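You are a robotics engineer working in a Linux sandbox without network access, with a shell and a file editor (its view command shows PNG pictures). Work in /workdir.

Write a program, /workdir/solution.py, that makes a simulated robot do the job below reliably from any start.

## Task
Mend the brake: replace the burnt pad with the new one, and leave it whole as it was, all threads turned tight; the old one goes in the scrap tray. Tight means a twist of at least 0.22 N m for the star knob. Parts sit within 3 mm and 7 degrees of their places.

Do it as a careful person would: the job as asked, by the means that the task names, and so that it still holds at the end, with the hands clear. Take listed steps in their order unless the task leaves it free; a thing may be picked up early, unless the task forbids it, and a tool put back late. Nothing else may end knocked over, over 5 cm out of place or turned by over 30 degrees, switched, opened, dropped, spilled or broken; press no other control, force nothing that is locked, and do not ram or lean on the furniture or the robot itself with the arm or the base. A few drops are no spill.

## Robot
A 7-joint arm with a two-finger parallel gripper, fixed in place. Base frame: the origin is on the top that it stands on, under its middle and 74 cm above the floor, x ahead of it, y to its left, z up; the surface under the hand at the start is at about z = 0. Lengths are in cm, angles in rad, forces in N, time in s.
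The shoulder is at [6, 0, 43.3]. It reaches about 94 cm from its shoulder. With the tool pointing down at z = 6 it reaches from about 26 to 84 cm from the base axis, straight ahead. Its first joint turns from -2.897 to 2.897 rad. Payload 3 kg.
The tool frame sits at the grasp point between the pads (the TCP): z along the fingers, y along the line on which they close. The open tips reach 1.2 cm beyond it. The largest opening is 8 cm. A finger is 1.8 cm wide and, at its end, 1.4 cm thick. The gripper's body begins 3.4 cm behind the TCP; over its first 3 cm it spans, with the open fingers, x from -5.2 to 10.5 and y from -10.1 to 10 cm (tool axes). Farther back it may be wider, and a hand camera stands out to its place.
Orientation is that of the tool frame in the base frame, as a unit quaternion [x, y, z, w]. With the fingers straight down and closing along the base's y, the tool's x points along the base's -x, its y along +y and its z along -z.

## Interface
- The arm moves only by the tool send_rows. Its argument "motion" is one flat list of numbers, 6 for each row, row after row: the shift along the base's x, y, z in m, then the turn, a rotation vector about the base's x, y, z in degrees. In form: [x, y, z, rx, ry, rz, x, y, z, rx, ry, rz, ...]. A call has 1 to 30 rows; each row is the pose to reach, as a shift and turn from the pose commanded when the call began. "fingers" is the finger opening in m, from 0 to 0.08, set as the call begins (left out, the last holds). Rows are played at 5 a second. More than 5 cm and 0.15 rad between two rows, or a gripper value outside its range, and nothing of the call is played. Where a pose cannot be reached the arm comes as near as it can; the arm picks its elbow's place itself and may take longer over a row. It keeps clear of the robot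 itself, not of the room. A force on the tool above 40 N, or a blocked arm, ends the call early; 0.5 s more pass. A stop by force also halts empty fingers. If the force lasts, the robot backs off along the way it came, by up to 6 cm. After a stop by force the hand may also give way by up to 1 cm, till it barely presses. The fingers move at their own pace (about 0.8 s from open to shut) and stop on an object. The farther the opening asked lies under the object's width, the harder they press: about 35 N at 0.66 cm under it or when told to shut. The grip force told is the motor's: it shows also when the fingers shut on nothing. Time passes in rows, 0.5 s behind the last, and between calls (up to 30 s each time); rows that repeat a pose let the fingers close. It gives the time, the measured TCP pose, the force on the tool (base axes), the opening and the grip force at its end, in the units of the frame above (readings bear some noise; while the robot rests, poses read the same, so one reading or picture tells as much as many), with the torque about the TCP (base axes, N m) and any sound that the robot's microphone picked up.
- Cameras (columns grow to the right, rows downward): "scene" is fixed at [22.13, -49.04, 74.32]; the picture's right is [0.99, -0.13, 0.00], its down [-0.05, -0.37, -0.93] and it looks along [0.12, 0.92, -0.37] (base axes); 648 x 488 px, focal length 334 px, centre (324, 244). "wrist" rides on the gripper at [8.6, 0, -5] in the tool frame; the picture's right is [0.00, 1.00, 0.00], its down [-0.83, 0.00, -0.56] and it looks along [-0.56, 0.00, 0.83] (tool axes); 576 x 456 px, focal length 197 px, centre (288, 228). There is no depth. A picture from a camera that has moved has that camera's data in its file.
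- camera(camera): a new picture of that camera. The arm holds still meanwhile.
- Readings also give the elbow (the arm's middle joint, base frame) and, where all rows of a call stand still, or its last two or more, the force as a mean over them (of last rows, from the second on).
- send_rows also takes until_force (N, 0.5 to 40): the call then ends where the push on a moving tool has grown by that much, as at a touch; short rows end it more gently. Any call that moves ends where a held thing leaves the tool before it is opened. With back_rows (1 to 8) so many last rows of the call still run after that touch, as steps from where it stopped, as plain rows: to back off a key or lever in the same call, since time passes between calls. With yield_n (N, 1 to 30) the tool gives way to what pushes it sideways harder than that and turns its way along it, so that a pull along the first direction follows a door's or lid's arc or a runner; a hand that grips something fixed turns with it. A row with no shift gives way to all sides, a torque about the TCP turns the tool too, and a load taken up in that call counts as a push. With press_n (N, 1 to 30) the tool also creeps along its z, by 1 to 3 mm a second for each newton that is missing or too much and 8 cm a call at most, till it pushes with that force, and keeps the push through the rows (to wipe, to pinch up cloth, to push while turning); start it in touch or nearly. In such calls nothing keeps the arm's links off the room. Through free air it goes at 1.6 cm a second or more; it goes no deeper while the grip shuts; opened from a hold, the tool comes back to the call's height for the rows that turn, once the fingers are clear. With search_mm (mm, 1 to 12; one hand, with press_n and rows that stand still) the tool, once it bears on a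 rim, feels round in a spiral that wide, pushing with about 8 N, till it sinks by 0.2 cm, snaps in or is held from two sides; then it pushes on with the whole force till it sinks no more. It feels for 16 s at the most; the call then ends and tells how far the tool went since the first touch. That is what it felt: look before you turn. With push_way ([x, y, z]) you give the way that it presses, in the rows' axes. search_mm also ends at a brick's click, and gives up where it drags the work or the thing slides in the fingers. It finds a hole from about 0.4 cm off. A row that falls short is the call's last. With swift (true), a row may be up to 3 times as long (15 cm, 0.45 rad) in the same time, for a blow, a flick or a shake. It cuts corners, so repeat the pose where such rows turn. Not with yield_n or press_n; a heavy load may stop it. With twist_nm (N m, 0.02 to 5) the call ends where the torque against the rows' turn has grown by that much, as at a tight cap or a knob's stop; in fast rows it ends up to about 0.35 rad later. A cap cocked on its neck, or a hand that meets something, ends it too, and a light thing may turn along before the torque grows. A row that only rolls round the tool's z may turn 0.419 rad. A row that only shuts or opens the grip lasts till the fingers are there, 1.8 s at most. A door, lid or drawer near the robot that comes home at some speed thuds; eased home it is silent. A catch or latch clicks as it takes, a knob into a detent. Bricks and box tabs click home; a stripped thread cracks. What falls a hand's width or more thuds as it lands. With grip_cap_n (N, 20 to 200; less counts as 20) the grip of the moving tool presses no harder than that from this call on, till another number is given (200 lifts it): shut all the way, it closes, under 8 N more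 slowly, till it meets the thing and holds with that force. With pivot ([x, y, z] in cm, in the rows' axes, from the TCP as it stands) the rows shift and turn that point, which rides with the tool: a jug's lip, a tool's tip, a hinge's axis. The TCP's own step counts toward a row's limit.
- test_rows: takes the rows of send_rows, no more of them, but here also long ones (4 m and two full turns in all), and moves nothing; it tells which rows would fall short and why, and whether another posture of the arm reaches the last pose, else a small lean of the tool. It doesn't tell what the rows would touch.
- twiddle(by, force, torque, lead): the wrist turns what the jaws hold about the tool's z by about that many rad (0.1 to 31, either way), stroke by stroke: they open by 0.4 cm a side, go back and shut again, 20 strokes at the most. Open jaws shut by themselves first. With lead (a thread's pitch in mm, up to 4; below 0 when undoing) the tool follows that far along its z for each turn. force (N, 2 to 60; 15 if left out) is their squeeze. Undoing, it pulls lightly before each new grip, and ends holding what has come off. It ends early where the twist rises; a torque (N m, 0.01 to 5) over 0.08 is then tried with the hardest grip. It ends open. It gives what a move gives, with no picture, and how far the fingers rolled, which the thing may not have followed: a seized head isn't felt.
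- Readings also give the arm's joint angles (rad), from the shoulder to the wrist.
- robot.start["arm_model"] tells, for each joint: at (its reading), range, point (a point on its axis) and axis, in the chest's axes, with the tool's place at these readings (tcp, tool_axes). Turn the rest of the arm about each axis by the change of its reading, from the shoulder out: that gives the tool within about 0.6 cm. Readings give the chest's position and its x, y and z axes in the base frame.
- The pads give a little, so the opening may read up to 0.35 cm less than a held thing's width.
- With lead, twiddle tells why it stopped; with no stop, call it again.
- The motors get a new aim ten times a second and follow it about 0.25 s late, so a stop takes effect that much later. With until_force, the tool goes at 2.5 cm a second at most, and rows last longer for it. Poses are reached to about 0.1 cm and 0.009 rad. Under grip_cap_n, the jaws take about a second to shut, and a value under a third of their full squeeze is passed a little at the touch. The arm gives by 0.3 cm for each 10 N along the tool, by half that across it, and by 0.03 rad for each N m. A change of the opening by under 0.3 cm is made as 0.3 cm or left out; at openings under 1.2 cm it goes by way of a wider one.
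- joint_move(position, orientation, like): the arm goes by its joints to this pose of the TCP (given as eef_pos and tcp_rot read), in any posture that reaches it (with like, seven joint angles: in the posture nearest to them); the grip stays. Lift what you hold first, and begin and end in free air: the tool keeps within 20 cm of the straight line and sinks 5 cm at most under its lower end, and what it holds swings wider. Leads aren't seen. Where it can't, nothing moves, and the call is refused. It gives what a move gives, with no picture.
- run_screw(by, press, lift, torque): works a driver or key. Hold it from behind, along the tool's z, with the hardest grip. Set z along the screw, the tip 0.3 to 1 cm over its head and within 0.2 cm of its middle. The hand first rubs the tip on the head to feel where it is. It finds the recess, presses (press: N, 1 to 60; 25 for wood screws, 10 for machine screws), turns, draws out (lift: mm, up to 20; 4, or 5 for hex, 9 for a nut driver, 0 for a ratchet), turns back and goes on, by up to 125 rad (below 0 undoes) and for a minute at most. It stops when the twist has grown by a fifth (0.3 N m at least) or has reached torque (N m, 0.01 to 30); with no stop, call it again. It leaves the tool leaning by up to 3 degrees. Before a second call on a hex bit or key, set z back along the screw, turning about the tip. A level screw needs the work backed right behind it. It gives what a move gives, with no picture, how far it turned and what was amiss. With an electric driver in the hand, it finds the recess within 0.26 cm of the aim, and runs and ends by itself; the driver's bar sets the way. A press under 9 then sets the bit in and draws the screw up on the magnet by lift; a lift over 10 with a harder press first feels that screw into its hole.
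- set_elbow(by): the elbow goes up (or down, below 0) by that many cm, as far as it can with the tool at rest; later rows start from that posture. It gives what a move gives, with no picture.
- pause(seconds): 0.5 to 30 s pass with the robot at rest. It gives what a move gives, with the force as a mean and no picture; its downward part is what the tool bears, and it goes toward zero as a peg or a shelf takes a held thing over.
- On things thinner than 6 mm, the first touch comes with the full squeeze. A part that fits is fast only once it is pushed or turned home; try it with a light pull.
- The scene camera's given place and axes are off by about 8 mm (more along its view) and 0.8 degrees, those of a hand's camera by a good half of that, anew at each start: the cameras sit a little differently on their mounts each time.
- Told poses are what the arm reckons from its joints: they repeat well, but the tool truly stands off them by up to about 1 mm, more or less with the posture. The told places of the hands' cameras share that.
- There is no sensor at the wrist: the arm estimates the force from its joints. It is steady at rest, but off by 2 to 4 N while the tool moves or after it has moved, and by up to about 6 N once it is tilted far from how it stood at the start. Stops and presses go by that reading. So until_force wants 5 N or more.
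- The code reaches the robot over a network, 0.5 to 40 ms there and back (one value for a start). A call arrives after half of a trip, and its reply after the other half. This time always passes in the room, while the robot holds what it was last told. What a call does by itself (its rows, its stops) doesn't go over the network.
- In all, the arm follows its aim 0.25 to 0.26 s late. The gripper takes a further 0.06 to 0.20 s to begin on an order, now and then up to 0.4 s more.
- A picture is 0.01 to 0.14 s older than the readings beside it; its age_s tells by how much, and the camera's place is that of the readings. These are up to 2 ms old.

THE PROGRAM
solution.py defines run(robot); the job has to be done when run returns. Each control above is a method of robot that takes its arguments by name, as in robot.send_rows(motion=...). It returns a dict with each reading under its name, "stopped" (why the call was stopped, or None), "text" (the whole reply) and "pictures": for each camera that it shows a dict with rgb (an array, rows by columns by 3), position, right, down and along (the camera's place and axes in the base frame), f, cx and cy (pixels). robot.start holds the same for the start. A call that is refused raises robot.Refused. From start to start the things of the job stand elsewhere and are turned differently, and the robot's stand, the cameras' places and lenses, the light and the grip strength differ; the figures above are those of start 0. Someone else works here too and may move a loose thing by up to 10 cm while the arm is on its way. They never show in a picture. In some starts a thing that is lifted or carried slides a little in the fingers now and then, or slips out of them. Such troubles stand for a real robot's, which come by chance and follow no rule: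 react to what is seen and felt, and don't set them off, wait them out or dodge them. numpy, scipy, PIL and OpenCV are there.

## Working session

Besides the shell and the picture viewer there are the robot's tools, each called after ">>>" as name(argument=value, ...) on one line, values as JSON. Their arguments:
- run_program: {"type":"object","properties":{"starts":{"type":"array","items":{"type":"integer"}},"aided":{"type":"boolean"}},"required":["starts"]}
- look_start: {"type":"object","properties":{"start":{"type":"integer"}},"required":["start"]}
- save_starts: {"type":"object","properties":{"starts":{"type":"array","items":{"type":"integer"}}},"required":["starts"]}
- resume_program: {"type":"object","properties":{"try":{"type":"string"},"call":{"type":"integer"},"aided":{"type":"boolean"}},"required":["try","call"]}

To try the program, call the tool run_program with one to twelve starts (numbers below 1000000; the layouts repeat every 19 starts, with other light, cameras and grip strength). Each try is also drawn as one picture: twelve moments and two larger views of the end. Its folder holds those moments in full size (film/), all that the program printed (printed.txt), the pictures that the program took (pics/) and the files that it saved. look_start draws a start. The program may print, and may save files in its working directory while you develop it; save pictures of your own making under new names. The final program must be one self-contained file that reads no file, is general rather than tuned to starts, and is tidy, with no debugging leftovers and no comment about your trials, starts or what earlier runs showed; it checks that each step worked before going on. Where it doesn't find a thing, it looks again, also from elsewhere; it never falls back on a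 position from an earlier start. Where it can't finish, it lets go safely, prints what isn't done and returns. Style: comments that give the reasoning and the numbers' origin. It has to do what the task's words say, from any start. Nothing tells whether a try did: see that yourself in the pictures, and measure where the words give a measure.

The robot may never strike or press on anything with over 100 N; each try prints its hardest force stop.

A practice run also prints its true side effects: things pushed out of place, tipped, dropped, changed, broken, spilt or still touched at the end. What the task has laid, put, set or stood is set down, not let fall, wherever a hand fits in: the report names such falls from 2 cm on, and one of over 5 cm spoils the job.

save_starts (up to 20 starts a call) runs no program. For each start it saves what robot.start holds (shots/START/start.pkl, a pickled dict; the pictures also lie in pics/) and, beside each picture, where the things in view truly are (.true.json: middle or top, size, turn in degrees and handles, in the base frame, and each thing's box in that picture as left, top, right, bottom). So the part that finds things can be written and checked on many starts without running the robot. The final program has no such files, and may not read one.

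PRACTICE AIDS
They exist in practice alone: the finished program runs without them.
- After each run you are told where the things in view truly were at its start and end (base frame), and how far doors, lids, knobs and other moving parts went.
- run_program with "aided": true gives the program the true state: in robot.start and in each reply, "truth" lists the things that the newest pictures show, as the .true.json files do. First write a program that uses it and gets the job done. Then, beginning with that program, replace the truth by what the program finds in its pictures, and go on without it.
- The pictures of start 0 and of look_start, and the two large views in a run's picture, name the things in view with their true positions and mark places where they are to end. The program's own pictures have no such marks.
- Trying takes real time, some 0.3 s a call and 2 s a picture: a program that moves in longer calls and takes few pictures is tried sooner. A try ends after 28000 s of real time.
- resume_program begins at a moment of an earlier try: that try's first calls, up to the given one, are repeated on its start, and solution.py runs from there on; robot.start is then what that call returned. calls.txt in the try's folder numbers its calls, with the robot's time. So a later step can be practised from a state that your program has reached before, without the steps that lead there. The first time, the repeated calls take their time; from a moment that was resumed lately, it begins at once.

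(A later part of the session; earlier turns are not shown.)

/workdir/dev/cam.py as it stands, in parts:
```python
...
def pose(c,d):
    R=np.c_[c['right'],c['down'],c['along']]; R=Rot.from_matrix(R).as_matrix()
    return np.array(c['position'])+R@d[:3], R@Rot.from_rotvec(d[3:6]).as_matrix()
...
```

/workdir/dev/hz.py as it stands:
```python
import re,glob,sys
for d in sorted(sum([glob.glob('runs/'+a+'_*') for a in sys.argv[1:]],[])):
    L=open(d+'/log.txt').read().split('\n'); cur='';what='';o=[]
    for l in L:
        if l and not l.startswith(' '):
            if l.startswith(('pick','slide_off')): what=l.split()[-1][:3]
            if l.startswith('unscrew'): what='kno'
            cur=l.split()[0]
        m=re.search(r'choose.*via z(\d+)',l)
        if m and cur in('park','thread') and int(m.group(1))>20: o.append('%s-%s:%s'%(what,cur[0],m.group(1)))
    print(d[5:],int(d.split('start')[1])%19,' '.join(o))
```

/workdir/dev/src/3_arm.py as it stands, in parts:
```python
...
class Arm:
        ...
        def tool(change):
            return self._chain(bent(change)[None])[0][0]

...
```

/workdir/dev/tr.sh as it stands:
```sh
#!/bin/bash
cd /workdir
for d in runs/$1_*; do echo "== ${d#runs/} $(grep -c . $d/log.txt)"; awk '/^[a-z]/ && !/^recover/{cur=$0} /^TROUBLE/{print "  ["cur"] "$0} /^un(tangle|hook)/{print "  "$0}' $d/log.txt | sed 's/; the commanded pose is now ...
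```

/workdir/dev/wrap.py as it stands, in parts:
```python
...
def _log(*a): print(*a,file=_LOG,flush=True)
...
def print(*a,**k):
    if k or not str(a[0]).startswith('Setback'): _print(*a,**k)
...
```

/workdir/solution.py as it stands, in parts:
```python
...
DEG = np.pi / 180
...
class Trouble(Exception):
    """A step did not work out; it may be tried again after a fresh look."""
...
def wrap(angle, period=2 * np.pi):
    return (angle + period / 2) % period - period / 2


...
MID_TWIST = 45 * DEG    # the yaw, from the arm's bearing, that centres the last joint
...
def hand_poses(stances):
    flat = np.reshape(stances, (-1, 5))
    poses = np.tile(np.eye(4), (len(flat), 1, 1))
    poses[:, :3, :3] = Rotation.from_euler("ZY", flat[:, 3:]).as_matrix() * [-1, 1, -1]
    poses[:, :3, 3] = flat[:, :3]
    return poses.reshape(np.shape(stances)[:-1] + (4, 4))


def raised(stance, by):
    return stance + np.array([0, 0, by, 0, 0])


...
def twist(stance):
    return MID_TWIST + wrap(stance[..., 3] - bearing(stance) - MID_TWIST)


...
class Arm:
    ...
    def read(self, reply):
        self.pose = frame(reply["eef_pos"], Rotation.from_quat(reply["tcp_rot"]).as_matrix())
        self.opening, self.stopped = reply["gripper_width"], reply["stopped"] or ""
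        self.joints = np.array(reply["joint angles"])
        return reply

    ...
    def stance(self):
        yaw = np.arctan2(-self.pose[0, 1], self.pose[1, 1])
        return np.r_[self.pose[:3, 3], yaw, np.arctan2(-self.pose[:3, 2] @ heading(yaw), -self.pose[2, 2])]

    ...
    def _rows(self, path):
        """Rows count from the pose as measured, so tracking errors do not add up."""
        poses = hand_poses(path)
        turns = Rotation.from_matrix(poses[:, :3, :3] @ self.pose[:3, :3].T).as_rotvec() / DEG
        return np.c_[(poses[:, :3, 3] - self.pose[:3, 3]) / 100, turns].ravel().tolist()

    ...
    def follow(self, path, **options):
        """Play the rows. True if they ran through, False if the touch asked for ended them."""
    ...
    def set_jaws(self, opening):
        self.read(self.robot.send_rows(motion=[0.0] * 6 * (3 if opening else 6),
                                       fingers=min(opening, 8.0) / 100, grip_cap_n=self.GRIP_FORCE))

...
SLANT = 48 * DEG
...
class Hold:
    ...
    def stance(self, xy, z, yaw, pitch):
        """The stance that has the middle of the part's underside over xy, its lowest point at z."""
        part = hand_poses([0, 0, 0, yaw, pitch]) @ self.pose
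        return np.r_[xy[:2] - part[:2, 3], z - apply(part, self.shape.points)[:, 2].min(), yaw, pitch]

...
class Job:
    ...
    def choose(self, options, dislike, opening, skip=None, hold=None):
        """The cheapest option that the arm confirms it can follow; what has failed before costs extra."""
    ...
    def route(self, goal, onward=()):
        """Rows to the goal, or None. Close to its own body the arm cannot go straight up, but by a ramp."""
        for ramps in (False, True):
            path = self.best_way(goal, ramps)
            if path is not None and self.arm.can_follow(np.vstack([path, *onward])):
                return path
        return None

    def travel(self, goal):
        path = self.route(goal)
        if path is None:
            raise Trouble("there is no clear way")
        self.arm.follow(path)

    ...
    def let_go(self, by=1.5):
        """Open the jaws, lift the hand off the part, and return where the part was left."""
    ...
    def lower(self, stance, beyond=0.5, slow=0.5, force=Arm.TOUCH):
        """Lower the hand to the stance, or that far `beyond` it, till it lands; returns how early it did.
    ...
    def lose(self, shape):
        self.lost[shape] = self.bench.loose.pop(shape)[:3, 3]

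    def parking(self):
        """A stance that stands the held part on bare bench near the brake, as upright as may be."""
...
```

>>> run_program(starts=[24,1004,8,2058,2059,2060,2061,2062,2063,2064,2065,2066], aided=true)

```text
start 24: the program ran to its end; ended at 912 s after 354 calls; force stops 0; side effects: none; picture: runs/063_start24/film.png
truly, at the start (base frame, cm): new pad middle [22.9, 65.1, 0.5], turned 147.0 degrees; brake hub middle [20.5, 50.0, 5.6], turned -90.0 degrees; brass thrust ring middle [20.5, 50.0, 7.7], turned -90.0 degrees; star knob middle [20.5, 50.0, 12.6], turned -90.0 degrees; scrap tray top [25.0, 23.0, 0.3], turned 90.0 degrees; trial roll middle [64.0, -5.0, 4.9], turned -60.0 degrees; scrap tray middle [25.0, 23.0, 1.5], turned -90.0 degrees
truly, at the end (base frame, cm): brake hub middle [20.5, 50.0, 5.6], turned -90.0 degrees; brass thrust ring middle [20.5, 50.0, 7.7], turned -91.0 degrees; star knob middle [20.5, 50.0, 12.6], turned -93.0 degrees; burnt pad middle [24.8, 23.1, 0.9], turned 10.0 degrees; scrap tray top [25.0, 23.0, 0.3], turned 90.0 degrees; leaflet middle [54.2, 68.5, 13.3], turned -75.0 degrees; scrap tray middle [25.0, 23.0, 1.5], turned -90.0 degrees
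The brake is mended.

start 1004: the program ran to its end; ended at 961 s after 381 calls; force stops 0; side effects: none; picture: runs/063_start1004/film.png
truly, at the start (base frame, cm): new pad middle [19.2, 68.4, 0.5], turned -7.0 degrees; brake hub middle [15.5, 55.0, 5.6], turned -90.0 degrees; brass thrust ring middle [15.5, 55.0, 7.7], turned -90.0 degrees; yellow spring middle [15.5, 55.0, 9.8], turned -90.0 degrees; star knob middle [15.5, 55.0, 12.6], turned -90.0 degrees; burnt pad middle [15.5, 55.0, 3.4], turned -90.0 degrees; scrap tray top [20.0, 28.0, 0.3], turned 90.0 degrees
truly, at the end (base frame, cm): brake hub middle [15.5, 55.0, 5.6], turned -91.0 degrees; yellow spring middle [15.6, 55.1, 9.8], turned -90.0 degrees; star knob middle [15.5, 55.0, 12.6], turned -150.0 degrees; burnt pad middle [20.8, 28.1, 0.9], turned 39.0 degrees; scrap tray top [20.0, 28.0, 0.3], turned 90.0 degrees; scrap tray middle [20.0, 28.0, 1.5], turned -90.0 degrees
The brake is mended.

start 8: the program ran to its end; ended at 959 s after 343 calls; force stops 0; side effects: none; picture: runs/063_start8/film.png
truly, at the start (base frame, cm): new pad middle [15.6, 68.4, 0.5], turned -23.0 degrees; brake hub middle [20.5, 55.0, 5.6], turned -90.0 degrees; brass thrust ring middle [20.5, 55.0, 7.7], turned -90.0 degrees; yellow spring middle [20.5, 55.0, 9.8], turned -90.0 degrees; star knob middle [20.5, 55.0, 12.6], turned -90.0 degrees; burnt pad middle [20.5, 55.0, 3.4], turned -90.0 degrees; scrap tray top [25.0, 28.0, 0.3], turned 90.0 degrees
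truly, at the end (base frame, cm): brake hub middle [20.5, 55.0, 5.6], turned -88.0 degrees; star knob middle [20.5, 55.0, 12.6], turned -152.0 degrees; burnt pad middle [25.0, 28.1, 0.9], turned 36.0 degrees; scrap tray top [25.0, 28.0, 0.3], turned 90.0 degrees; leaflet middle [44.6, 78.2, 13.3], turned -91.0 degrees; scrap tray middle [25.0, 28.0, 1.5], turned -90.0 degrees
The brake is mended.

start 2058: the program ran to its end; ended at 953 s after 363 calls; force stops 0; side effects: none; picture: runs/063_start2058/film.png
truly, at the start (base frame, cm): new pad middle [27.1, -46.0, 0.5], turned -83.0 degrees; brake hub middle [31.5, -39.2, 5.6], turned 135.0 degrees; brass thrust ring middle [31.5, -39.2, 7.7], turned 135.0 degrees; yellow spring middle [31.5, -39.2, 9.8], turned 135.0 degrees; star knob middle [31.5, -39.2, 12.6], turned 135.0 degrees; burnt pad middle [31.5, -39.2, 3.4], turned 135.0 degrees; scrap tray top [9.2, -23.3, 0.3], turned -45.0 degrees; leaflet middle [17.4, -75.0, 13.3], turned 137.0 degrees
truly, at the end (base frame, cm): brake hub middle [31.5, -39.2, 5.6], turned 135.0 degrees; star knob middle [31.5, -39.2, 12.6], turned 76.0 degrees; burnt pad middle [8.8, -23.9, 0.9], turned 3.0 degrees; scrap tray top [9.2, -23.3, 0.3], turned -45.0 degrees; scrap tray middle [9.2, -23.3, 1.5], turned 135.0 degrees; leaflet middle [17.4, -75.0, 13.3], turned 137.0 degrees
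The brake is mended.

start 2059: the program ran to its end; ended at 950 s after 343 calls; force stops 0; side effects: none; picture: runs/063_start2059/film.png
truly, at the start (base frame, cm): new pad middle [49.6, 45.4, 0.5], turned 165.0 degrees; brake hub middle [46.3, 24.4, 5.6], turned -135.0 degrees; brass thrust ring middle [46.3, 24.4, 7.7], turned -135.0 degrees; yellow spring middle [46.3, 24.4, 9.8], turned -135.0 degrees; star knob middle [46.3, 24.4, 12.6], turned -135.0 degrees; burnt pad middle [46.3, 24.4, 3.4], turned -135.0 degrees; scrap tray top [30.4, 2.1, 0.3], turned 45.0 degrees
truly, at the end (base frame, cm): new pad middle [46.3, 24.3, 3.4], turned -47.0 degrees; brake hub middle [46.4, 24.4, 5.6], turned -135.0 degrees; brass thrust ring middle [46.4, 24.4, 7.7], turned -135.0 degrees; yellow spring middle [46.3, 24.5, 9.8], turned -136.0 degrees; star knob middle [46.3, 24.4, 12.6], turned 163.0 degrees; burnt pad middle [30.4, 2.5, 0.9], turned 69.0 degrees; scrap tray top [30.4, 2.1, 0.3], turned 45.0 degrees; leaflet middle [81.8, 21.8, 13.3], turned -148.0 degrees; scrap tray middle [30.4, 2.1, 1.5], turned -135.0 degrees
The brake is mended.

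start 2060: the program ran to its end; ended at 1027 s after 417 calls; force stops 0; side effects: none; picture: runs/063_start2060/film.png
truly, at the start (base frame, cm): new pad middle [15.6, 68.4, 0.5], turned -23.0 degrees; brake hub middle [20.5, 55.0, 5.6], turned -90.0 degrees; brass thrust ring middle [20.5, 55.0, 7.7], turned -90.0 degrees; yellow spring middle [20.5, 55.0, 9.8], turned -90.0 degrees; star knob middle [20.5, 55.0, 12.6], turned -90.0 degrees; burnt pad middle [20.5, 55.0, 3.4], turned -90.0 degrees; scrap tray top [25.0, 28.0, 0.3], turned 90.0 degrees; scrap tray middle [25.0, 28.0, 1.5], turned -90.0 degrees
truly, at the end (base frame, cm): brake hub middle [20.5, 55.0, 5.6], turned -90.0 degrees; yellow spring middle [20.4, 55.1, 9.8], turned -109.0 degrees; star knob middle [20.5, 55.0, 12.6], turned -93.0 degrees; burnt pad middle [24.8, 28.0, 0.9], turned 34.0 degrees; scrap tray top [25.0, 28.0, 0.3], turned 90.0 degrees; leaflet middle [44.6, 78.2, 13.3], turned -91.0 degrees; scrap tray middle [25.0, 28.0, 1.5], turned -90.0 degrees
The brake is mended.

start 2061: the program ran to its end; ended at 923 s after 339 calls; force stops 0; side effects: none; picture: runs/063_start2061/film.png
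truly, at the start (base frame, cm): new pad middle [4.1, 70.1, 0.5], turned -57.0 degrees; brake hub middle [20.5, 55.0, 5.6], turned -90.0 degrees; brass thrust ring middle [20.5, 55.0, 7.7], turned -90.0 degrees; yellow spring middle [20.5, 55.0, 9.8], turned -90.0 degrees; star knob middle [20.5, 55.0, 12.6], turned -90.0 degrees; burnt pad middle [20.5, 55.0, 3.4], turned -90.0 degrees; scrap tray top [25.0, 28.0, 0.3], turned 90.0 degrees
truly, at the end (base frame, cm): new pad middle [20.5, 55.0, 3.4], turned 1.0 degrees; brake hub middle [20.5, 55.0, 5.6], turned -90.0 degrees; brass thrust ring middle [20.5, 55.0, 7.7], turned -91.0 degrees; yellow spring middle [20.5, 55.1, 9.8], turned -106.0 degrees; star knob middle [20.5, 55.0, 12.6], turned -151.0 degrees; burnt pad middle [25.0, 28.2, 0.9], turned -177.0 degrees; scrap tray top [25.0, 28.0, 0.3], turned 90.0 degrees; leaflet middle [54.8, 69.6, 13.3], turned -88.0 degrees; scrap tray middle [25.0, 28.0, 1.5], turned -90.0 degrees
The brake is mended.

start 2062: the program ran to its end; ended at 940 s after 368 calls; force stops 0; side effects: none; picture: runs/063_start2062/film.png
truly, at the start (base frame, cm): new pad middle [18.5, 71.7, 0.5], turned 33.0 degrees; brake hub middle [20.5, 50.0, 5.6], turned -90.0 degrees; brass thrust ring middle [20.5, 50.0, 7.7], turned -90.0 degrees; yellow spring middle [20.5, 50.0, 9.8], turned -90.0 degrees; star knob middle [20.5, 50.0, 12.6], turned -90.0 degrees; burnt pad middle [20.5, 50.0, 3.4], turned -90.0 degrees; scrap tray top [25.0, 23.0, 0.3], turned 90.0 degrees; scrap tray middle [25.0, 23.0, 1.5], turned -90.0 degrees
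truly, at the end (base frame, cm): new pad middle [20.4, 50.0, 3.4], turned 180.0 degrees; brake hub middle [20.5, 50.0, 5.6], turned -90.0 degrees; brass thrust ring middle [20.5, 50.0, 7.7], turned -90.0 degrees; yellow spring middle [20.4, 50.1, 9.8], turned -90.0 degrees; star knob middle [20.5, 50.0, 12.6], turned -91.0 degrees; burnt pad middle [25.0, 23.0, 0.9], turned 11.0 degrees; scrap tray top [25.0, 23.0, 0.3], turned 90.0 degrees; leaflet middle [51.4, 65.9, 13.3], turned -81.0 degrees; scrap tray middle [25.0, 23.0, 1.5], turned -90.0 degrees
The brake is mended.

start 2063: the program ran to its end; ended at 897 s after 338 calls; force stops 0; side effects: none; picture: runs/063_start2063/film.png
truly, at the start (base frame, cm): new pad middle [66.9, -4.5, 0.5], turned -175.0 degrees; brake hub middle [45.0, -10.5, 5.6], turned -180.0 degrees; brass thrust ring middle [45.0, -10.5, 7.7], turned -180.0 degrees; yellow spring middle [45.0, -10.5, 9.8], turned -180.0 degrees; star knob middle [45.0, -10.5, 12.6], turned -180.0 degrees; burnt pad middle [45.0, -10.5, 3.4], turned -180.0 degrees; scrap tray top [18.0, -15.0, 0.3], turned 0.0 degrees; leaflet middle [63.2, -33.8, 13.3], turned 168.0 degrees; scrap tray middle [18.0, -15.0, 1.5], turned 180.0 degrees
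truly, at the end (base frame, cm): new pad middle [45.0, -10.5, 3.4], turned 180.0 degrees; brake hub middle [45.0, -10.5, 5.6], turned -180.0 degrees; brass thrust ring middle [45.0, -10.5, 7.7], turned 180.0 degrees; yellow spring middle [45.0, -10.5, 9.8], turned 171.0 degrees; star knob middle [45.0, -10.5, 12.6], turned 26.0 degrees; burnt pad middle [18.6, -16.6, 0.9], turned 54.0 degrees; scrap tray top [18.0, -15.0, 0.3], turned 0.0 degrees; leaflet middle [63.2, -33.8, 13.3], turned 168.0 degrees; scrap tray middle [18.0, -15.0, 1.5], turned -180.0 degrees
The brake is mended.

start 2064: the program ran to its end; ended at 947 s after 368 calls; force stops 0; side effects: none; picture: runs/063_start2064/film.png
truly, at the start (base frame, cm): new pad middle [29.9, 48.6, 0.5], turned 122.0 degrees; brake hub middle [10.5, 50.0, 5.6], turned -90.0 degrees; yellow spring middle [10.5, 50.0, 9.8], turned -90.0 degrees; star knob middle [10.5, 50.0, 12.6], turned -90.0 degrees; scrap tray top [15.0, 23.0, 0.3], turned 90.0 degrees
truly, at the end (base frame, cm): brake hub middle [10.5, 50.0, 5.6], turned -74.0 degrees; yellow spring middle [10.5, 50.0, 9.8], turned -90.0 degrees; star knob middle [10.5, 50.0, 12.6], turned -145.0 degrees; burnt pad middle [14.9, 25.9, 0.9], turned -150.0 degrees; scrap tray top [14.9, 23.1, 0.3], turned 90.0 degrees; scrap tray middle [14.9, 23.1, 1.5], turned -90.0 degrees
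The brake is mended.

start 2065: the program ran to its end; ended at 937 s after 369 calls; force stops 0; side effects: none; picture: runs/063_start2065/film.png
truly, at the start (base frame, cm): new pad middle [54.1, -9.8, 0.5], turned -31.0 degrees; brake hub middle [55.0, -20.5, 5.6], turned -180.0 degrees; brass thrust ring middle [55.0, -20.5, 7.7], turned -180.0 degrees; yellow spring middle [55.0, -20.5, 9.8], turned -180.0 degrees; star knob middle [55.0, -20.5, 12.6], turned -180.0 degrees; burnt pad middle [55.0, -20.5, 3.4], turned -180.0 degrees; scrap tray top [28.0, -25.0, 0.3], turned 0.0 degrees
truly, at the end (base frame, cm): new pad middle [55.0, -20.5, 3.4], turned 0.0 degrees; brake hub middle [54.9, -20.5, 5.6], turned 30.0 degrees; brass thrust ring middle [55.1, -20.5, 7.7], turned -165.0 degrees; yellow spring middle [55.1, -20.5, 9.8], turned -179.0 degrees; star knob middle [55.0, -20.5, 12.6], turned -12.0 degrees; burnt pad middle [28.0, -24.8, 0.9], turned 133.0 degrees; scrap tray top [28.0, -25.0, 0.3], turned 0.0 degrees; leaflet middle [80.7, -50.5, 13.3], turned 163.0 degrees; scrap tray middle [28.0, -25.0, 1.5], turned -180.0 degrees
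The brake is mended.

start 2066: the program ran to its end; ended at 900 s after 334 calls; force stops 0; side effects: none; picture: runs/063_start2066/film.png
truly, at the start (base frame, cm): new pad middle [30.4, 18.6, 0.5], turned -138.0 degrees; brake hub middle [55.0, 15.5, 5.6], turned 0.0 degrees; brass thrust ring middle [55.0, 15.5, 7.7], turned 0.0 degrees; yellow spring middle [55.0, 15.5, 9.8], turned 0.0 degrees; star knob middle [55.0, 15.5, 12.6], turned 0.0 degrees; burnt pad middle [55.0, 15.5, 3.4], turned 0.0 degrees; scrap tray top [82.0, 20.0, 0.3], turned -180.0 degrees
truly, at the end (base frame, cm): new pad middle [55.0, 15.5, 3.4], turned 179.0 degrees; brake hub middle [55.0, 15.5, 5.6], turned 0.0 degrees; brass thrust ring middle [55.0, 15.5, 7.7], turned -1.0 degrees; yellow spring middle [55.1, 15.5, 9.8], turned -17.0 degrees; star knob middle [55.0, 15.5, 12.6], turned 149.0 degrees; burnt pad middle [82.0, 19.5, 0.9], turned 52.0 degrees; scrap tray top [82.0, 20.0, 0.3], turned -180.0 degrees; scrap tray middle [82.0, 20.0, 1.5], turned 0.0 degrees; leaflet middle [40.4, 50.2, 13.3], turned 18.0 degrees
The brake is mended.
```

```bash
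cd /workdir; dev/tr.sh 063 | cut -c1-700;  grep -h check_seat runs/063*/log.txt | awk '{print $2,$(NF-2)}' | sort | uniq -c; grep "inspect none\|inspect \[" runs/063_start24/log.txt
```

```text
063_start1004  [park] SLIP;  [thread] SLIP;
063_start2058
063_start2059
063_start2060  [thread] SLIP;  [pick star knob] SLIP;
063_start2061
063_start2062  [pick star knob] the star knob is not where it was (last support 0.00);
063_start2063
063_start2064  [pick hub] SLIP;
063_start2065
063_start2066
063_start24
063_start8
063_start1004 16 pad-t:24;063_start2058 6 pad-t:26;063_start2059 7 pad-t:22;063_start2060 8 hub-t:21;063_start2061 9 pad-t:28 hub-t:21;063_start2063 11 kno-p:29 spr-p:34 spr-t:34;063_start2064 12 pad-t:24;063_start24 5 pad-t:24;063_start8 8 hub-t:21;
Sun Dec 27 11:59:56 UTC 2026
     12 hub 5.6]
     12 new 3.5]
     12 spring 9.8]
     12 thrust 7.8]
```

```bash
cd /workdir; cat > dev/chaos.py <<'E'

# ---- development only: make trouble on purpose to exercise the recovery ----
import random as _random
_rng=_random.Random(); _DONE=set(); _LEFT=[3]
_P_TOPPLE={'thrust ring':.5,'burnt pad':.3,'spring':.3,'hub':.1}; _P_DROP=0.16
_park0=Job.park
def _park(self):
    sh=self.hold.shape
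    if sh not in _DONE and _rng.random()<_P_TOPPLE.get(sh.name,0) and abs(self.hold.level_pitch-SLANT)<0.2:
        _DONE.add(sh); st=self.parking(); spot=(hand_poses(st)@self.hold.pose)[:3,3]
        ys=np.arange(0,360,20)*DEG; S=[self.hold.stance(spot,0,y,-36*DEG) for y in ys]
        try:
            s=S[self.choose([[raised(s,5),s] for s in S],abs(twist(np.array(S))-MID_TWIST)*np.array([_rng.random() for _ in S]),8,hold=self.hold)]
        except Trouble: return _park0(self)
        _log('CHAOS topple',sh.name); self.travel(raised(s,4)); self.lower(s,slow=1.0); self.let_go(); self.lose(sh); return
    _DONE.add(sh); _park0(self)
Job.park=_park
_travel0=Job.travel
def _travel(self,goal):
    if self.hold and _LEFT[0] and _rng.random()<_P_DROP:
        path=self.route(goal)
        if path is not None and len(path)>8:
            _LEFT[0]-=1; k=_rng.randrange(2,len(path)-3)
            self.arm.follow(path[:k]); _log('CHAOS drop',self.hold.shape.name,self.arm.pose[:3,3])
            rows=path[k:k+3]+np.outer([1,2,3],[0,0,0,0,_rng.uniform(-.03,.03)])
            self.arm.read(self.arm.robot.send_rows(motion=self.arm._rows(rows),fingers=min(0.08,self.arm.opening/100+0.012)))
            self.arm.set_jaws(0); raise Trouble('CHAOS: the held thing left the tool')
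    _travel0(self,goal)
Job.travel=_travel
E
cat > dev/build.sh <<'E'
#!/bin/bash
cd /workdir; cat dev/src/*.py > solution.py
[ "$1" = clean ] || cat dev/wrap.py >> solution.py
[ "$1" = chaos ] && cat dev/chaos.py >> solution.py
python3 -c "import ast;ast.parse(open('solution.py').read())" && wc -l solution.py
E
cat dev/tr.sh; dev/build.sh chaos
```

```text
#!/bin/bash
cd /workdir
for d in runs/$1_*; do echo "== ${d#runs/} $(grep -c . $d/log.txt)"; awk '/^[a-z]/ && !/^recover/{cur=$0} /^TROUBLE/{print "  ["cur"] "$0} /^un(tangle|hook)/{print "  "$0}' $d/log.txt | sed 's/; the commanded pose is now the measured one//; s/TROUBLE //; s/stopped in row [0-9]*: //; s/the held thing left the tool.*/SLIP/' | cut -c1-150; done | awk '/^==/{printf "\n%s",$2;next}{printf "%s;",$0}'; echo; python3 dev/hz.py $1 | awk 'NF>2' | tr '\n' ';'; echo; date
1892 solution.py
```

>>> run_program(starts=[2067,2068,2069,2070,2071,2072,2073,2074,2075,2076], aided=true)

```text
start 2067: the program ran to its end; ended at 988 s after 407 calls; force stops 0; side effects: none; picture: runs/064_start2067/film.png
truly, at the start (base frame, cm): new pad middle [23.5, 52.3, 0.5], turned -3.0 degrees; brake hub middle [10.5, 55.0, 5.6], turned -90.0 degrees; brass thrust ring middle [10.5, 55.0, 7.7], turned -90.0 degrees; yellow spring middle [10.5, 55.0, 9.8], turned -90.0 degrees; star knob middle [10.5, 55.0, 12.6], turned -90.0 degrees; burnt pad middle [10.5, 55.0, 3.4], turned -90.0 degrees; scrap tray top [15.0, 28.0, 0.3], turned 90.0 degrees
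truly, at the end (base frame, cm): new pad middle [10.4, 55.0, 3.4], turned 0.0 degrees; brake hub middle [10.4, 55.0, 5.6], turned -90.0 degrees; brass thrust ring middle [10.5, 55.0, 7.7], turned -89.0 degrees; yellow spring middle [10.4, 55.0, 9.8], turned -112.0 degrees; star knob middle [10.5, 55.0, 12.6], turned -140.0 degrees; burnt pad middle [15.3, 28.2, 0.9], turned -15.0 degrees; scrap tray top [15.0, 27.9, 0.3], turned 90.0 degrees; scrap tray middle [15.0, 27.9, 1.5], turned -90.0 degrees; leaflet middle [40.0, 83.3, 13.3], turned -79.0 degrees
The brake is mended.

start 2068: the program ran to its end; ended at 1029 s after 435 calls; force stops 0; side effects: none; picture: runs/064_start2068/film.png
truly, at the start (base frame, cm): new pad middle [19.2, 68.4, 0.5], turned -7.0 degrees; brake hub middle [15.5, 55.0, 5.6], turned -90.0 degrees; brass thrust ring middle [15.5, 55.0, 7.7], turned -90.0 degrees; yellow spring middle [15.5, 55.0, 9.8], turned -90.0 degrees; star knob middle [15.5, 55.0, 12.6], turned -90.0 degrees; burnt pad middle [15.5, 55.0, 3.4], turned -90.0 degrees; scrap tray top [20.0, 28.0, 0.3], turned 90.0 degrees
truly, at the end (base frame, cm): new pad middle [15.5, 55.0, 3.4], turned 177.0 degrees; brake hub middle [15.5, 55.0, 5.6], turned -90.0 degrees; yellow spring middle [15.5, 55.1, 9.8], turned -131.0 degrees; star knob middle [15.5, 55.0, 12.6], turned -149.0 degrees; burnt pad middle [20.5, 28.2, 0.9], turned 151.0 degrees; scrap tray top [20.0, 28.0, 0.3], turned 90.0 degrees; scrap tray middle [20.0, 28.0, 1.5], turned -90.0 degrees
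The brake is mended.

start 2069: the program ran to its end; ended at 1003 s after 437 calls; force stops 0; side effects: none; picture: runs/064_start2069/film.png
truly, at the start (base frame, cm): new pad middle [68.9, 33.1, 0.5], turned -164.0 degrees; brake hub middle [39.2, 24.4, 5.6], turned -135.0 degrees; brass thrust ring middle [39.2, 24.4, 7.7], turned -135.0 degrees; yellow spring middle [39.2, 24.4, 9.8], turned -135.0 degrees; star knob middle [39.2, 24.4, 12.6], turned -135.0 degrees; burnt pad middle [39.2, 24.4, 3.4], turned -135.0 degrees; scrap tray top [23.3, 2.1, 0.3], turned 45.0 degrees; scrap tray middle [23.3, 2.1, 1.5], turned -135.0 degrees
truly, at the end (base frame, cm): new pad middle [39.3, 24.4, 3.4], turned 135.0 degrees; brake hub middle [39.3, 24.3, 5.6], turned -138.0 degrees; brass thrust ring middle [39.3, 24.4, 7.7], turned -135.0 degrees; yellow spring middle [39.3, 24.3, 9.8], turned -134.0 degrees; star knob middle [39.2, 24.4, 12.6], turned 167.0 degrees; burnt pad middle [24.4, 2.0, 0.9], turned 117.0 degrees; scrap tray top [23.3, 2.1, 0.3], turned 45.0 degrees; scrap tray middle [23.3, 2.1, 1.5], turned -135.0 degrees
The brake is mended.

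start 2070: the program ran to its end; ended at 1146 s after 523 calls; force stops 0; side effects: none; picture: runs/064_start2070/film.png
truly, at the start (base frame, cm): new pad middle [27.2, 73.1, 0.5], turned -112.0 degrees; brake hub middle [15.5, 55.0, 5.6], turned -90.0 degrees; brass thrust ring middle [15.5, 55.0, 7.7], turned -90.0 degrees; yellow spring middle [15.5, 55.0, 9.8], turned -90.0 degrees; star knob middle [15.5, 55.0, 12.6], turned -90.0 degrees; burnt pad middle [15.5, 55.0, 3.4], turned -90.0 degrees; scrap tray top [20.0, 28.0, 0.3], turned 90.0 degrees
truly, at the end (base frame, cm): brake hub middle [15.4, 55.0, 5.6], turned -116.0 degrees; star knob middle [15.5, 55.0, 12.6], turned 33.0 degrees; burnt pad middle [20.7, 28.0, 0.9], turned 146.0 degrees; scrap tray top [20.0, 28.0, 0.3], turned 90.0 degrees; scrap tray middle [20.0, 28.0, 1.5], turned -90.0 degrees; leaflet middle [48.9, 78.9, 13.3], turned -84.0 degrees
The brake is mended.

start 2071: the program ran to its end; ended at 1067 s after 481 calls; force stops 0; side effects: none; picture: runs/064_start2071/film.png
truly, at the start (base frame, cm): new pad middle [28.4, 62.7, 0.5], turned 165.0 degrees; brake hub middle [15.5, 55.0, 5.6], turned -90.0 degrees; brass thrust ring middle [15.5, 55.0, 7.7], turned -90.0 degrees; yellow spring middle [15.5, 55.0, 9.8], turned -90.0 degrees; star knob middle [15.5, 55.0, 12.6], turned -90.0 degrees; burnt pad middle [15.5, 55.0, 3.4], turned -90.0 degrees; scrap tray top [20.0, 28.0, 0.3], turned 90.0 degrees
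truly, at the end (base frame, cm): brake hub middle [15.5, 55.0, 5.6], turned -109.0 degrees; yellow spring middle [15.5, 54.9, 9.8], turned -90.0 degrees; star knob middle [15.5, 55.0, 12.6], turned -150.0 degrees; burnt pad middle [20.7, 28.1, 0.9], turned 121.0 degrees; scrap tray top [20.0, 28.0, 0.3], turned 90.0 degrees; scrap tray middle [20.0, 28.0, 1.5], turned -90.0 degrees
The brake is mended.

start 2072: the program ran to its end; ended at 1156 s after 559 calls; force stops 0; side effects: none; picture: runs/064_start2072/film.png
truly, at the start (base frame, cm): new pad middle [33.8, 62.3, 0.5], turned 151.0 degrees; brake hub middle [20.5, 45.0, 5.6], turned -90.0 degrees; brass thrust ring middle [20.5, 45.0, 7.7], turned -90.0 degrees; yellow spring middle [20.5, 45.0, 9.8], turned -90.0 degrees; star knob middle [20.5, 45.0, 12.6], turned -90.0 degrees; burnt pad middle [20.5, 45.0, 3.4], turned -90.0 degrees; scrap tray top [25.0, 18.0, 0.3], turned 90.0 degrees; scrap tray middle [25.0, 18.0, 1.5], turned -90.0 degrees
truly, at the end (base frame, cm): new pad middle [20.5, 45.1, 3.4], turned 90.0 degrees; brake hub middle [20.5, 45.0, 5.6], turned -90.0 degrees; brass thrust ring middle [20.5, 45.0, 7.7], turned -78.0 degrees; yellow spring middle [20.5, 45.1, 9.8], turned -105.0 degrees; star knob middle [20.5, 45.0, 12.6], turned 146.0 degrees; burnt pad middle [25.7, 18.1, 0.9], turned 68.0 degrees; scrap tray top [25.0, 18.0, 0.3], turned 90.0 degrees; scrap tray middle [25.0, 18.0, 1.5], turned -90.0 degrees; leaflet middle [52.3, 72.5, 13.3], turned -94.0 degrees
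The brake is mended.

start 2073: the program ran to its end; ended at 1262 s after 625 calls; force stops 0; side effects: none; picture: runs/064_start2073/film.png
truly, at the start (base frame, cm): new pad middle [18.9, 65.8, 0.5], turned -72.0 degrees; brake hub middle [20.5, 50.0, 5.6], turned -90.0 degrees; brass thrust ring middle [20.5, 50.0, 7.7], turned -90.0 degrees; yellow spring middle [20.5, 50.0, 9.8], turned -90.0 degrees; star knob middle [20.5, 50.0, 12.6], turned -90.0 degrees; burnt pad middle [20.5, 50.0, 3.4], turned -90.0 degrees; scrap tray top [25.0, 23.0, 0.3], turned 90.0 degrees
truly, at the end (base frame, cm): new pad middle [20.5, 50.1, 3.4], turned -90.0 degrees; brake hub middle [20.4, 50.0, 5.6], turned -89.0 degrees; brass thrust ring middle [20.5, 50.0, 7.7], turned 3.0 degrees; yellow spring middle [20.5, 50.1, 9.8], turned -90.0 degrees; star knob middle [20.5, 50.0, 12.6], turned -89.0 degrees; burnt pad middle [27.8, 24.9, 2.2], turned 150.0 degrees; scrap tray top [25.0, 23.0, 0.3], turned 90.0 degrees; scrap tray middle [25.0, 23.0, 1.5], turned -90.0 degrees; leaflet middle [54.3, 75.9, 13.3], turned -98.0 degrees
The brake is mended.

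start 2074: the program ran to its end; ended at 1021 s after 421 calls; force stops 0; side effects: none; picture: runs/064_start2074/film.png
truly, at the start (base frame, cm): new pad middle [27.9, 44.3, 0.5], turned 109.0 degrees; brake hub middle [10.5, 50.0, 5.6], turned -90.0 degrees; brass thrust ring middle [10.5, 50.0, 7.7], turned -90.0 degrees; yellow spring middle [10.5, 50.0, 9.8], turned -90.0 degrees; star knob middle [10.5, 50.0, 12.6], turned -90.0 degrees; burnt pad middle [10.5, 50.0, 3.4], turned -90.0 degrees; scrap tray top [15.0, 23.0, 0.3], turned 90.0 degrees; scrap tray middle [15.0, 23.0, 1.5], turned -90.0 degrees
truly, at the end (base frame, cm): new pad middle [10.5, 50.1, 3.4], turned -90.0 degrees; brake hub middle [10.5, 50.0, 5.6], turned -90.0 degrees; yellow spring middle [10.4, 50.1, 9.8], turned 0.0 degrees; star knob middle [10.5, 50.0, 12.6], turned -143.0 degrees; burnt pad middle [14.9, 26.1, 0.9], turned -11.0 degrees; scrap tray top [14.9, 23.1, 0.3], turned 90.0 degrees; leaflet middle [29.8, 85.1, 13.3], turned -91.0 degrees; scrap tray middle [14.9, 23.1, 1.5], turned -90.0 degrees
The brake is mended.

start 2075: the program ran to its end; ended at 1234 s after 534 calls; force stops 0; side effects: none; picture: runs/064_start2075/film.png
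truly, at the start (base frame, cm): new pad middle [24.0, 73.7, 0.5], turned -172.0 degrees; brake hub middle [20.5, 55.0, 5.6], turned -90.0 degrees; brass thrust ring middle [20.5, 55.0, 7.7], turned -90.0 degrees; yellow spring middle [20.5, 55.0, 9.8], turned -90.0 degrees; star knob middle [20.5, 55.0, 12.6], turned -90.0 degrees; burnt pad middle [20.5, 55.0, 3.4], turned -90.0 degrees; scrap tray top [25.0, 28.0, 0.3], turned 90.0 degrees; scrap tray middle [25.0, 28.0, 1.5], turned -90.0 degrees
truly, at the end (base frame, cm): brake hub middle [20.5, 55.0, 5.6], turned -86.0 degrees; yellow spring middle [20.4, 55.0, 9.8], turned 105.0 degrees; star knob middle [20.5, 55.0, 12.6], turned 26.0 degrees; burnt pad middle [24.6, 31.2, 0.9], turned 2.0 degrees; scrap tray top [25.0, 28.0, 0.3], turned 90.0 degrees; scrap tray middle [25.0, 28.0, 1.5], turned -90.0 degrees; leaflet middle [50.5, 83.8, 13.3], turned -79.0 degrees
The brake is mended.

start 2076: the program ran to its end; ended at 1163 s after 531 calls; force stops 0; side effects: none; picture: runs/064_start2076/film.png
truly, at the start (base frame, cm): new pad middle [22.9, 65.1, 0.5], turned 147.0 degrees; brake hub middle [20.5, 50.0, 5.6], turned -90.0 degrees; brass thrust ring middle [20.5, 50.0, 7.7], turned -90.0 degrees; yellow spring middle [20.5, 50.0, 9.8], turned -90.0 degrees; star knob middle [20.5, 50.0, 12.6], turned -90.0 degrees; burnt pad middle [20.5, 50.0, 3.4], turned -90.0 degrees; scrap tray top [25.0, 23.0, 0.3], turned 90.0 degrees
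truly, at the end (base frame, cm): new pad middle [20.5, 50.0, 3.4], turned 90.0 degrees; brake hub middle [20.5, 50.0, 5.6], turned -90.0 degrees; brass thrust ring middle [20.5, 50.0, 7.7], turned -90.0 degrees; yellow spring middle [20.4, 50.0, 9.8], turned -91.0 degrees; star knob middle [20.5, 50.0, 12.6], turned -89.0 degrees; burnt pad middle [25.7, 22.9, 0.9], turned 116.0 degrees; scrap tray top [25.0, 23.0, 0.3], turned 90.0 degrees; leaflet middle [54.2, 68.5, 13.3], turned -75.0 degrees; scrap tray middle [25.0, 23.0, 1.5], turned -90.0 degrees
The brake is mended.
```

```bash
cd /workdir; cat > dev/ch.sh <<'E'
#!/bin/bash
cd /workdir
for d in runs/$1_*; do echo "== ${d#runs/*_}"; grep "^CHAOS\|^TROUBLE\|^untangle\|  inspect " $d/log.txt | grep -v "TROUBLE CHAOS" | sed 's/; the commanded pose is now the measured one//; s/TROUBLE //; s/stopped in row [0-9]*: //; s/the held thing left the tool.*/SLIP/; s/CHAOS //; s/ (last support \(.*\))/ \1/; s/^ *inspect none.*TRUE \(.*\)/NONE \1/; s/^ *inspect .* t\([0-9]*\)\..* TRUE .* t\([0-9]*\)/t\1\/\2/; s/\(drop [a-z ]*\)\[.* \([0-9]*\)\.[0-9 ]*\]/\1z\2/; s/there is no clear stance.*/nostance/; s/thrust //; s/star //' | uniq | cut -c1-90; done | awk '/^==/{printf "\n%s:",$2;next}{printf " %s;",$0}'; echo; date
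E
chmod +x dev/ch.sh; dev/ch.sh 064; grep -h check_seat runs/064*/log.txt | awk '{print $2,$(NF-2)}' | sort | uniq -c; grep -n "^scrap" -B3 -A12 runs/064_start2073/log.txt | grep -v "send_rows\|set_elbow\| pic" | cut -c1-150 | tail -22
```

```text
start2067: nostance; SLIP; t0/0; SLIP; t0/0;
start2068: drop ring z17; t0/0; drop spring z18; t90/90; drop spring z11; t0/180;
start2069: nostance; drop burnt pad z16;    inspect none; t0/0; SLIP;    inspect none; t0/0; drop hub z16; t0/0;
start2070: nostance; topple burnt pad; t90/90; t0/0; drop hub z16; t0/0; SLIP; t0/0; SLIP; t0/0; SLIP; t0/0;
start2071: nostance; drop hub z18; t0/0; drop new pad z21; t0/0; drop new pad z23; t0/0; nostance; untangle;
start2072: nostance; drop new pad z15; t0/0; drop ring z15; t0/0; drop knob z18; t180/180; the knob is not where it was 0.45; t180/180; t0/0;
start2073: nostance; SLIP; drop ring z17; t0/180; drop burnt pad z17; t18/18; the burnt pad is not where it was 0.06; t16/18; SLIP; t0/0; SLIP; NONE [27.8, 24.9, 2.2] y150.0 t29; nostance; NONE [27.8, 24.9, 2.2] y150.0 t29; the burnt pad was not found 0.93; t22/29; drop new pad z19; t0/0;
start2074: nostance; drop burnt pad z17; t4/12; the burnt pad is not where it was 0.07; t0/0; drop hub z13; t0/0;
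start2075: SLIP; t180/180; nostance; drop burnt pad z10; NONE [24.6, 31.2, 0.9] y2.0 t180; t0/180; the arm touched something 0.56; t90/90; drop knob z18; t180/180; t0/0;
start2076: drop knob z17; t180/180; nostance; drop hub z18; t0/0; nostance; untangle; t40/40;
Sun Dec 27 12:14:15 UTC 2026
     10 hub 5.6]
     10 new 3.5]
     10 spring 9.8]
     10 thrust 7.8]
211-park
213-   choose [51.35 34.74  1.36] tw129 yaw167 p7 cost 1.99 (best 1.99) via z9
--
227-   choose [45.72 29.64 11.09] tw120 yaw157 p34 cost 0.00 (best 0.00) via z11
229-   inspect [52.24 34.32  0.4 ] y0.0 t0.0 TRUE [52.3, 34.3, 0.5] y-81.0 t0
230:scrap
231-pick burnt pad
232-   choose [52.33 34.16  1.56] tw83 yaw119 p20 cost 0.16 (best 0.16) via z11
235-   confirm burnt pad [52.22 34.42  0.4 ] y0.0 t0.0 s0.87 TRUE [52.3, 34.3, 0.5] y-81.0 t0
238-   lower 0.01
240-   confirm burnt pad [52.21 34.4   0.4 ] y0.0 t0.0 s0.70 TRUE [52.3, 34.3, 0.5] y-81.0 t0
242-   choose [24.88 23.02  1.88] tw-71 yaw-20 p20 cost 2.51 (best 2.51) via z11
--
348-   choose [35.28 27.86 11.02] tw36 yaw80 p34 cost 0.00 (best 0.00) via z11
350-   inspect [27.71 24.97  2.09] y0.3 t22.6 TRUE [27.8, 24.9, 2.2] y150.0 t29
351:scrap
352-pick new pad
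353-   choose [18.53 65.88  1.59] tw85 yaw164 p48 cost 0.57 (best 0.57) via z21
356-   confirm new pad [18.79 65.74  0.45] y18.0 t0.0 s0.93 TRUE [18.9, 65.8, 0.5] y-72.0 t0
359-   lower -0.04
361-   confirm new pad [18.83 65.75  0.45] y14.5 t0.0 s0.80 TRUE [18.9, 65.8, 0.5] y-72.0 t0
363-thread
```

```bash
cd /workdir; grep -n "arm touched" -B9 -A8 runs/064_start2075/log.txt | cut -c1-220; for s in 2071 2076; do echo; grep -n "^untangle" -B14 -A9 runs/064_start$s/log.txt | grep -v " pic\|test (" | cut -c1-170; done
```

```text
317-park
318-   #360 set_elbow t824 [36.36, 47.41, 6.57] F [0.7, 2.6, -2.5] w 4.7 31.9   [ 0.64  0.79  0.38  2.07  1.21  0.15 -2.21]
319-   choose [38.6  39.77  2.38] tw58 yaw109 p52 cost 14.99 (best 14.99) via z7
320-   #364 pic
321-   refit_hold star knob [38.74 38.93  8.22] y-166.1 t99.4 in-tool [-0.09  0.11 -0.31] lp 151.4 s0.56 TRUE [38.9, 39.0, 8.4] y25.0 t101
322-   #365 send_rows t832 [38.71, 39.65, 3.13] F [-1.8, 1.8, -1.1] w 4.67 30.4   
323-   #366 NOTE the forearm leant on something, up to 52 N
324-   #366 NOTE hardest press of base, trunk or arm so far: 52 N
325-   #366 send_rows t835 [38.84, 38.9, 3.7] F [-1.4, 1.4, -4.3] w 4.67 30.9  stopped in row 6: the arm was blocked (forearm on something outside);  
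326:TROUBLE the arm touched something (last support 0.56)
327-recover
328-   #367 NOTE hardest press of base, trunk or arm so far: 52 N
329-   #367 pause t837 [38.86, 38.88, 3.7] F [-1.6, 1.8, -4.3] w 4.67 31.2   
330-   #369 NOTE hardest press of base, trunk or arm so far: 52 N
331-park
332-   #370 NOTE hardest press of base, trunk or arm so far: 52 N
333-   #370 set_elbow t841 [38.84, 38.94, 16.04] F [-0.5, 2.2, -3.7] w 4.67 31.3   [ 1.39  0.72 -0.34  1.87 -0.43  1.27 -0.56]
334-   choose [39.67 37.1   2.37] tw61 yaw109 p58 cost 14.36 (best 14.36) via z16

279-TROUBLE there is no clear stance within reach (last support 0.86)
280-recover
281-   #306 pause t629 [8.25, 57.6, 16.0] F [-1.8, 0.1, 1.1] w 7.99 0.1   
282-   #307 send_rows t630 [8.25, 57.6, 16.0] F [-1.9, 0.0, 1.1] w 7.99 0.0   
283-pick new pad
288-TROUBLE there is no clear stance within reach (last support 0.86)
289-recover
290-   #314 pause t633 [8.26, 57.59, 15.99] F [-1.6, -0.1, 1.1] w 7.99 0.1   
291-   #315 send_rows t634 [8.25, 57.59, 15.99] F [-1.6, -0.1, 1.1] w 7.99 0.0   
292:untangle
293-   #318 joint_move t637 [6.65, 57.7, 43.98] F [-1.6, 0.4, 1.6] w 7.99 0.1   [ 1.69 -0.1  -0.18  2.35 -1.45  0.28 -0.96]
294-   #319 joint_move t640 [7.6, 39.98, 44.04] F [-0.5, 0.1, 1.1] w 7.99 0.1   [ 1.52 -0.46  0.01  2.52  0.01  1.09  0.  ]
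295-pick new pad
296-   choose [ 6.91 73.96 17.06] tw-2 yaw88 p0 cost 0.00 (best 0.00) via z44
298-   choose [ 6.73 65.53  1.59] tw-64 yaw25 p48 cost 4.07 (best 4.07) via z17
299-   #326 send_rows t649 [6.92, 73.9, 17.03] F [0.1, -0.8, 0.5] w 7.99 0.1   
301-   confirm new pad [ 6.42 65.56  0.45] y-47.3 t0.0 s0.91 TRUE [6.3, 65.5, 0.5] y132.0 t0

400-TROUBLE there is no clear stance within reach (last support 0.75)
401-recover
402-   #438 pause t867 [32.42, 56.83, 16.06] F [0.3, -1.4, 1.4] w 4.7 33.5   
403:untangle
404-   #441 joint_move t870 [31.5, 54.33, 43.96] F [-0.9, -0.1, -0.2] w 4.7 34.1   [ 0.98  0.15  0.18  1.85 -0.14  1.14 -3.19]
405-   #442 joint_move t874 [22.9, 36.27, 44.02] F [-1.4, -1.1, 1.2] w 4.7 33.7   [ 1.11 -0.46  0.03  2.51  0.01  1.09 -0.02]
406-park
407-   choose [34.47 36.92  2.36] tw-77 yaw-24 p58 cost 16.84 (best 16.84) via z44
409-   refit_hold star knob [34.2  37.07  8.36] y-108.1 t101.3 in-tool [-0.19  0.   -0.86] lp 159.4 s0.37 TRUE [34.1, 37.1, 8.6] y155.0 t102
410-   #448 send_rows t889 [34.3, 36.94, 3.02] F [0.5, -0.9, 0.1] w 4.7 34.6   
411-   #449 send_rows t891 [34.54, 36.93, 2.3] F [-0.5, 0.1, 1.0] w 4.7 34.2  stopped in row 9: the force on the tool changed by as much as was aske 
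412-   lower -0.17
```

```bash
cd /workdir; ls runs/064_start2075 runs/064_start2075/film; grep -n "^36[3-7]\b" runs/064_start2075/calls.txt | cut -c1-250; sed -n 325p runs/064_start2075/log.txt; grep -c "leant on" runs/0[56]*/log.txt | grep -v ":0"; ls runs/064_start2075/pics | tail -30 | tr '\n' ' '
```

```text
runs/064_start2075:
calls.txt
film
film.png
fits.pkl
log.txt
pics
printed.txt
solution.py

runs/064_start2075/film:
00_0s.png
01_21s.png
02_50s.png
03_253s.png
04_325s.png
05_382s.png
06_478s.png
07_563s.png
08_702s.png
09_824s.png
10_1017s.png
11_1234s.png
363:363 828.8 s send_rows
364:364 828.8 s camera
365:365 832.4 s send_rows
366:366 834.9 s send_rows
367:367 836.9 s pause
   #366 send_rows t835 [38.84, 38.9, 3.7] F [-1.4, 1.4, -4.3] w 4.67 30.9  stopped in row 6: the arm was blocked (forearm on something outside);  
runs/064_start2075/log.txt:1
455_wrist.json 455_wrist.png 474_wrist.json 474_wrist.png 480_wrist.json 480_wrist.png 485_wrist.json 485_wrist.png 490_wrist.json 490_wrist.png 494_wrist.json 494_wrist.png 503_wrist.json 503_wrist.png 514_wrist.json 514_wrist.png 519_wrist.json 519_wrist.png 524_wrist.json 524_wrist.png 529_wrist.json 529_wrist.png 534_wrist.json 534_wrist.png 541_wrist.json 541_wrist.png 566_wrist.json 566_wrist.png 570_wrist.json 570_wrist.png 
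```

```bash
cd /workdir; cat > solution.py <<'E'
def run(robot):
    print(robot.start["joint angles"], robot.start["elbow"], robot.start["eef_pos"], robot.start["tcp_rot"])
    robot.camera(camera="scene")
E
grep -n "" runs/064_start2075/log.txt | sed -n 300,318p | cut -c1-170
```

```text
300:   #339 send_rows t790 [20.65, 54.75, 11.56] F [1.4, 1.7, -1.4] w 2.34 32.2   
301:   #340 send_rows t794 [20.64, 54.81, 10.29] F [0.0, 2.8, 2.1] w 2.34 32.0  stopped in row 15: the force on the tool changed by as much as was ask 
302:   lower 0.03
303:   #341 send_rows t795 [20.64, 54.81, 10.28] F [-0.1, 3.1, 1.6] w 3.82 0.1   
304:   #346 pic
305:   check_seat spring s0.30 TRUE [20.4, 55.0, 9.8] y105.0 t0
306:pick star knob
307:   #347 test (row 22: joint 7 at its end (1 is at the shoulder); short by 0.1 cm and 1.414 rad; another 
308:   #348 test (row 24: joint 7 at its end (1 is at the shoulder); short by 0.1 cm and 1.326 rad; another 
309:   choose [36.39 47.27  1.63] tw51 yaw108 p-28 cost 14.57 (best 14.44) via z16
310:   #350 send_rows t802 [30.2, 49.3, 15.97] F [-0.4, 2.1, -1.3] w 6.83 0.1   
311:   #354 pic
312:   confirm star knob [36.4  47.28  1.25] y168.8 t180.0 s0.78 TRUE [36.6, 47.2, 1.3] y48.0 t180
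313:   #356 send_rows t815 [36.36, 47.44, 2.16] F [1.1, 2.6, 0.0] w 6.83 0.1   
314:   #357 send_rows t816 [36.36, 47.45, 1.57] F [1.0, 3.0, -0.7] w 6.83 0.0   
315:   lower -0.06
316:   #358 send_rows t819 [36.36, 47.45, 1.56] F [0.5, 3.1, -0.4] w 4.7 32.0   [ 0.3   1.07  0.52  2.1  -0.27 -0.08 -1.08]
317:park
318:   #360 set_elbow t824 [36.36, 47.41, 6.57] F [0.7, 2.6, -2.5] w 4.7 31.9   [ 0.64  0.79  0.38  2.07  1.21  0.15 -2.21]
```

>>> resume_program(try="064_start2075", call=366)

```text
start 2075: the program ran to its end; ended at 835 s after 1 calls; force stops 0; side effects: brk knob is still touched; picture: runs/065_start2075/film.png
truly, at the start (base frame, cm): new pad middle [24.0, 73.7, 0.5], turned -172.0 degrees; brake hub middle [20.5, 55.0, 5.6], turned -90.0 degrees; brass thrust ring middle [20.5, 55.0, 7.7], turned -90.0 degrees; yellow spring middle [20.5, 55.0, 9.8], turned -90.0 degrees; star knob middle [20.5, 55.0, 12.6], turned -90.0 degrees; burnt pad middle [20.5, 55.0, 3.4], turned -90.0 degrees; scrap tray top [25.0, 28.0, 0.3], turned 90.0 degrees; scrap tray middle [25.0, 28.0, 1.5], turned -90.0 degrees
truly, at the end (base frame, cm): brake hub middle [20.5, 55.0, 5.6], turned -86.0 degrees; star knob middle [39.2, 38.1, 3.7], turned 26.0 degrees; burnt pad middle [24.6, 31.2, 0.9], turned 2.0 degrees; scrap tray top [25.0, 28.0, 0.3], turned 90.0 degrees; scrap tray middle [25.0, 28.0, 1.5], turned -90.0 degrees
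[1.726, 1.196, -0.684, 1.737, 0.086, 1.087, -0.796] [6.19, 32.2, 48.9] [38.83, 38.89, 3.69] [0.731, -0.524, 0.357, 0.253]
```

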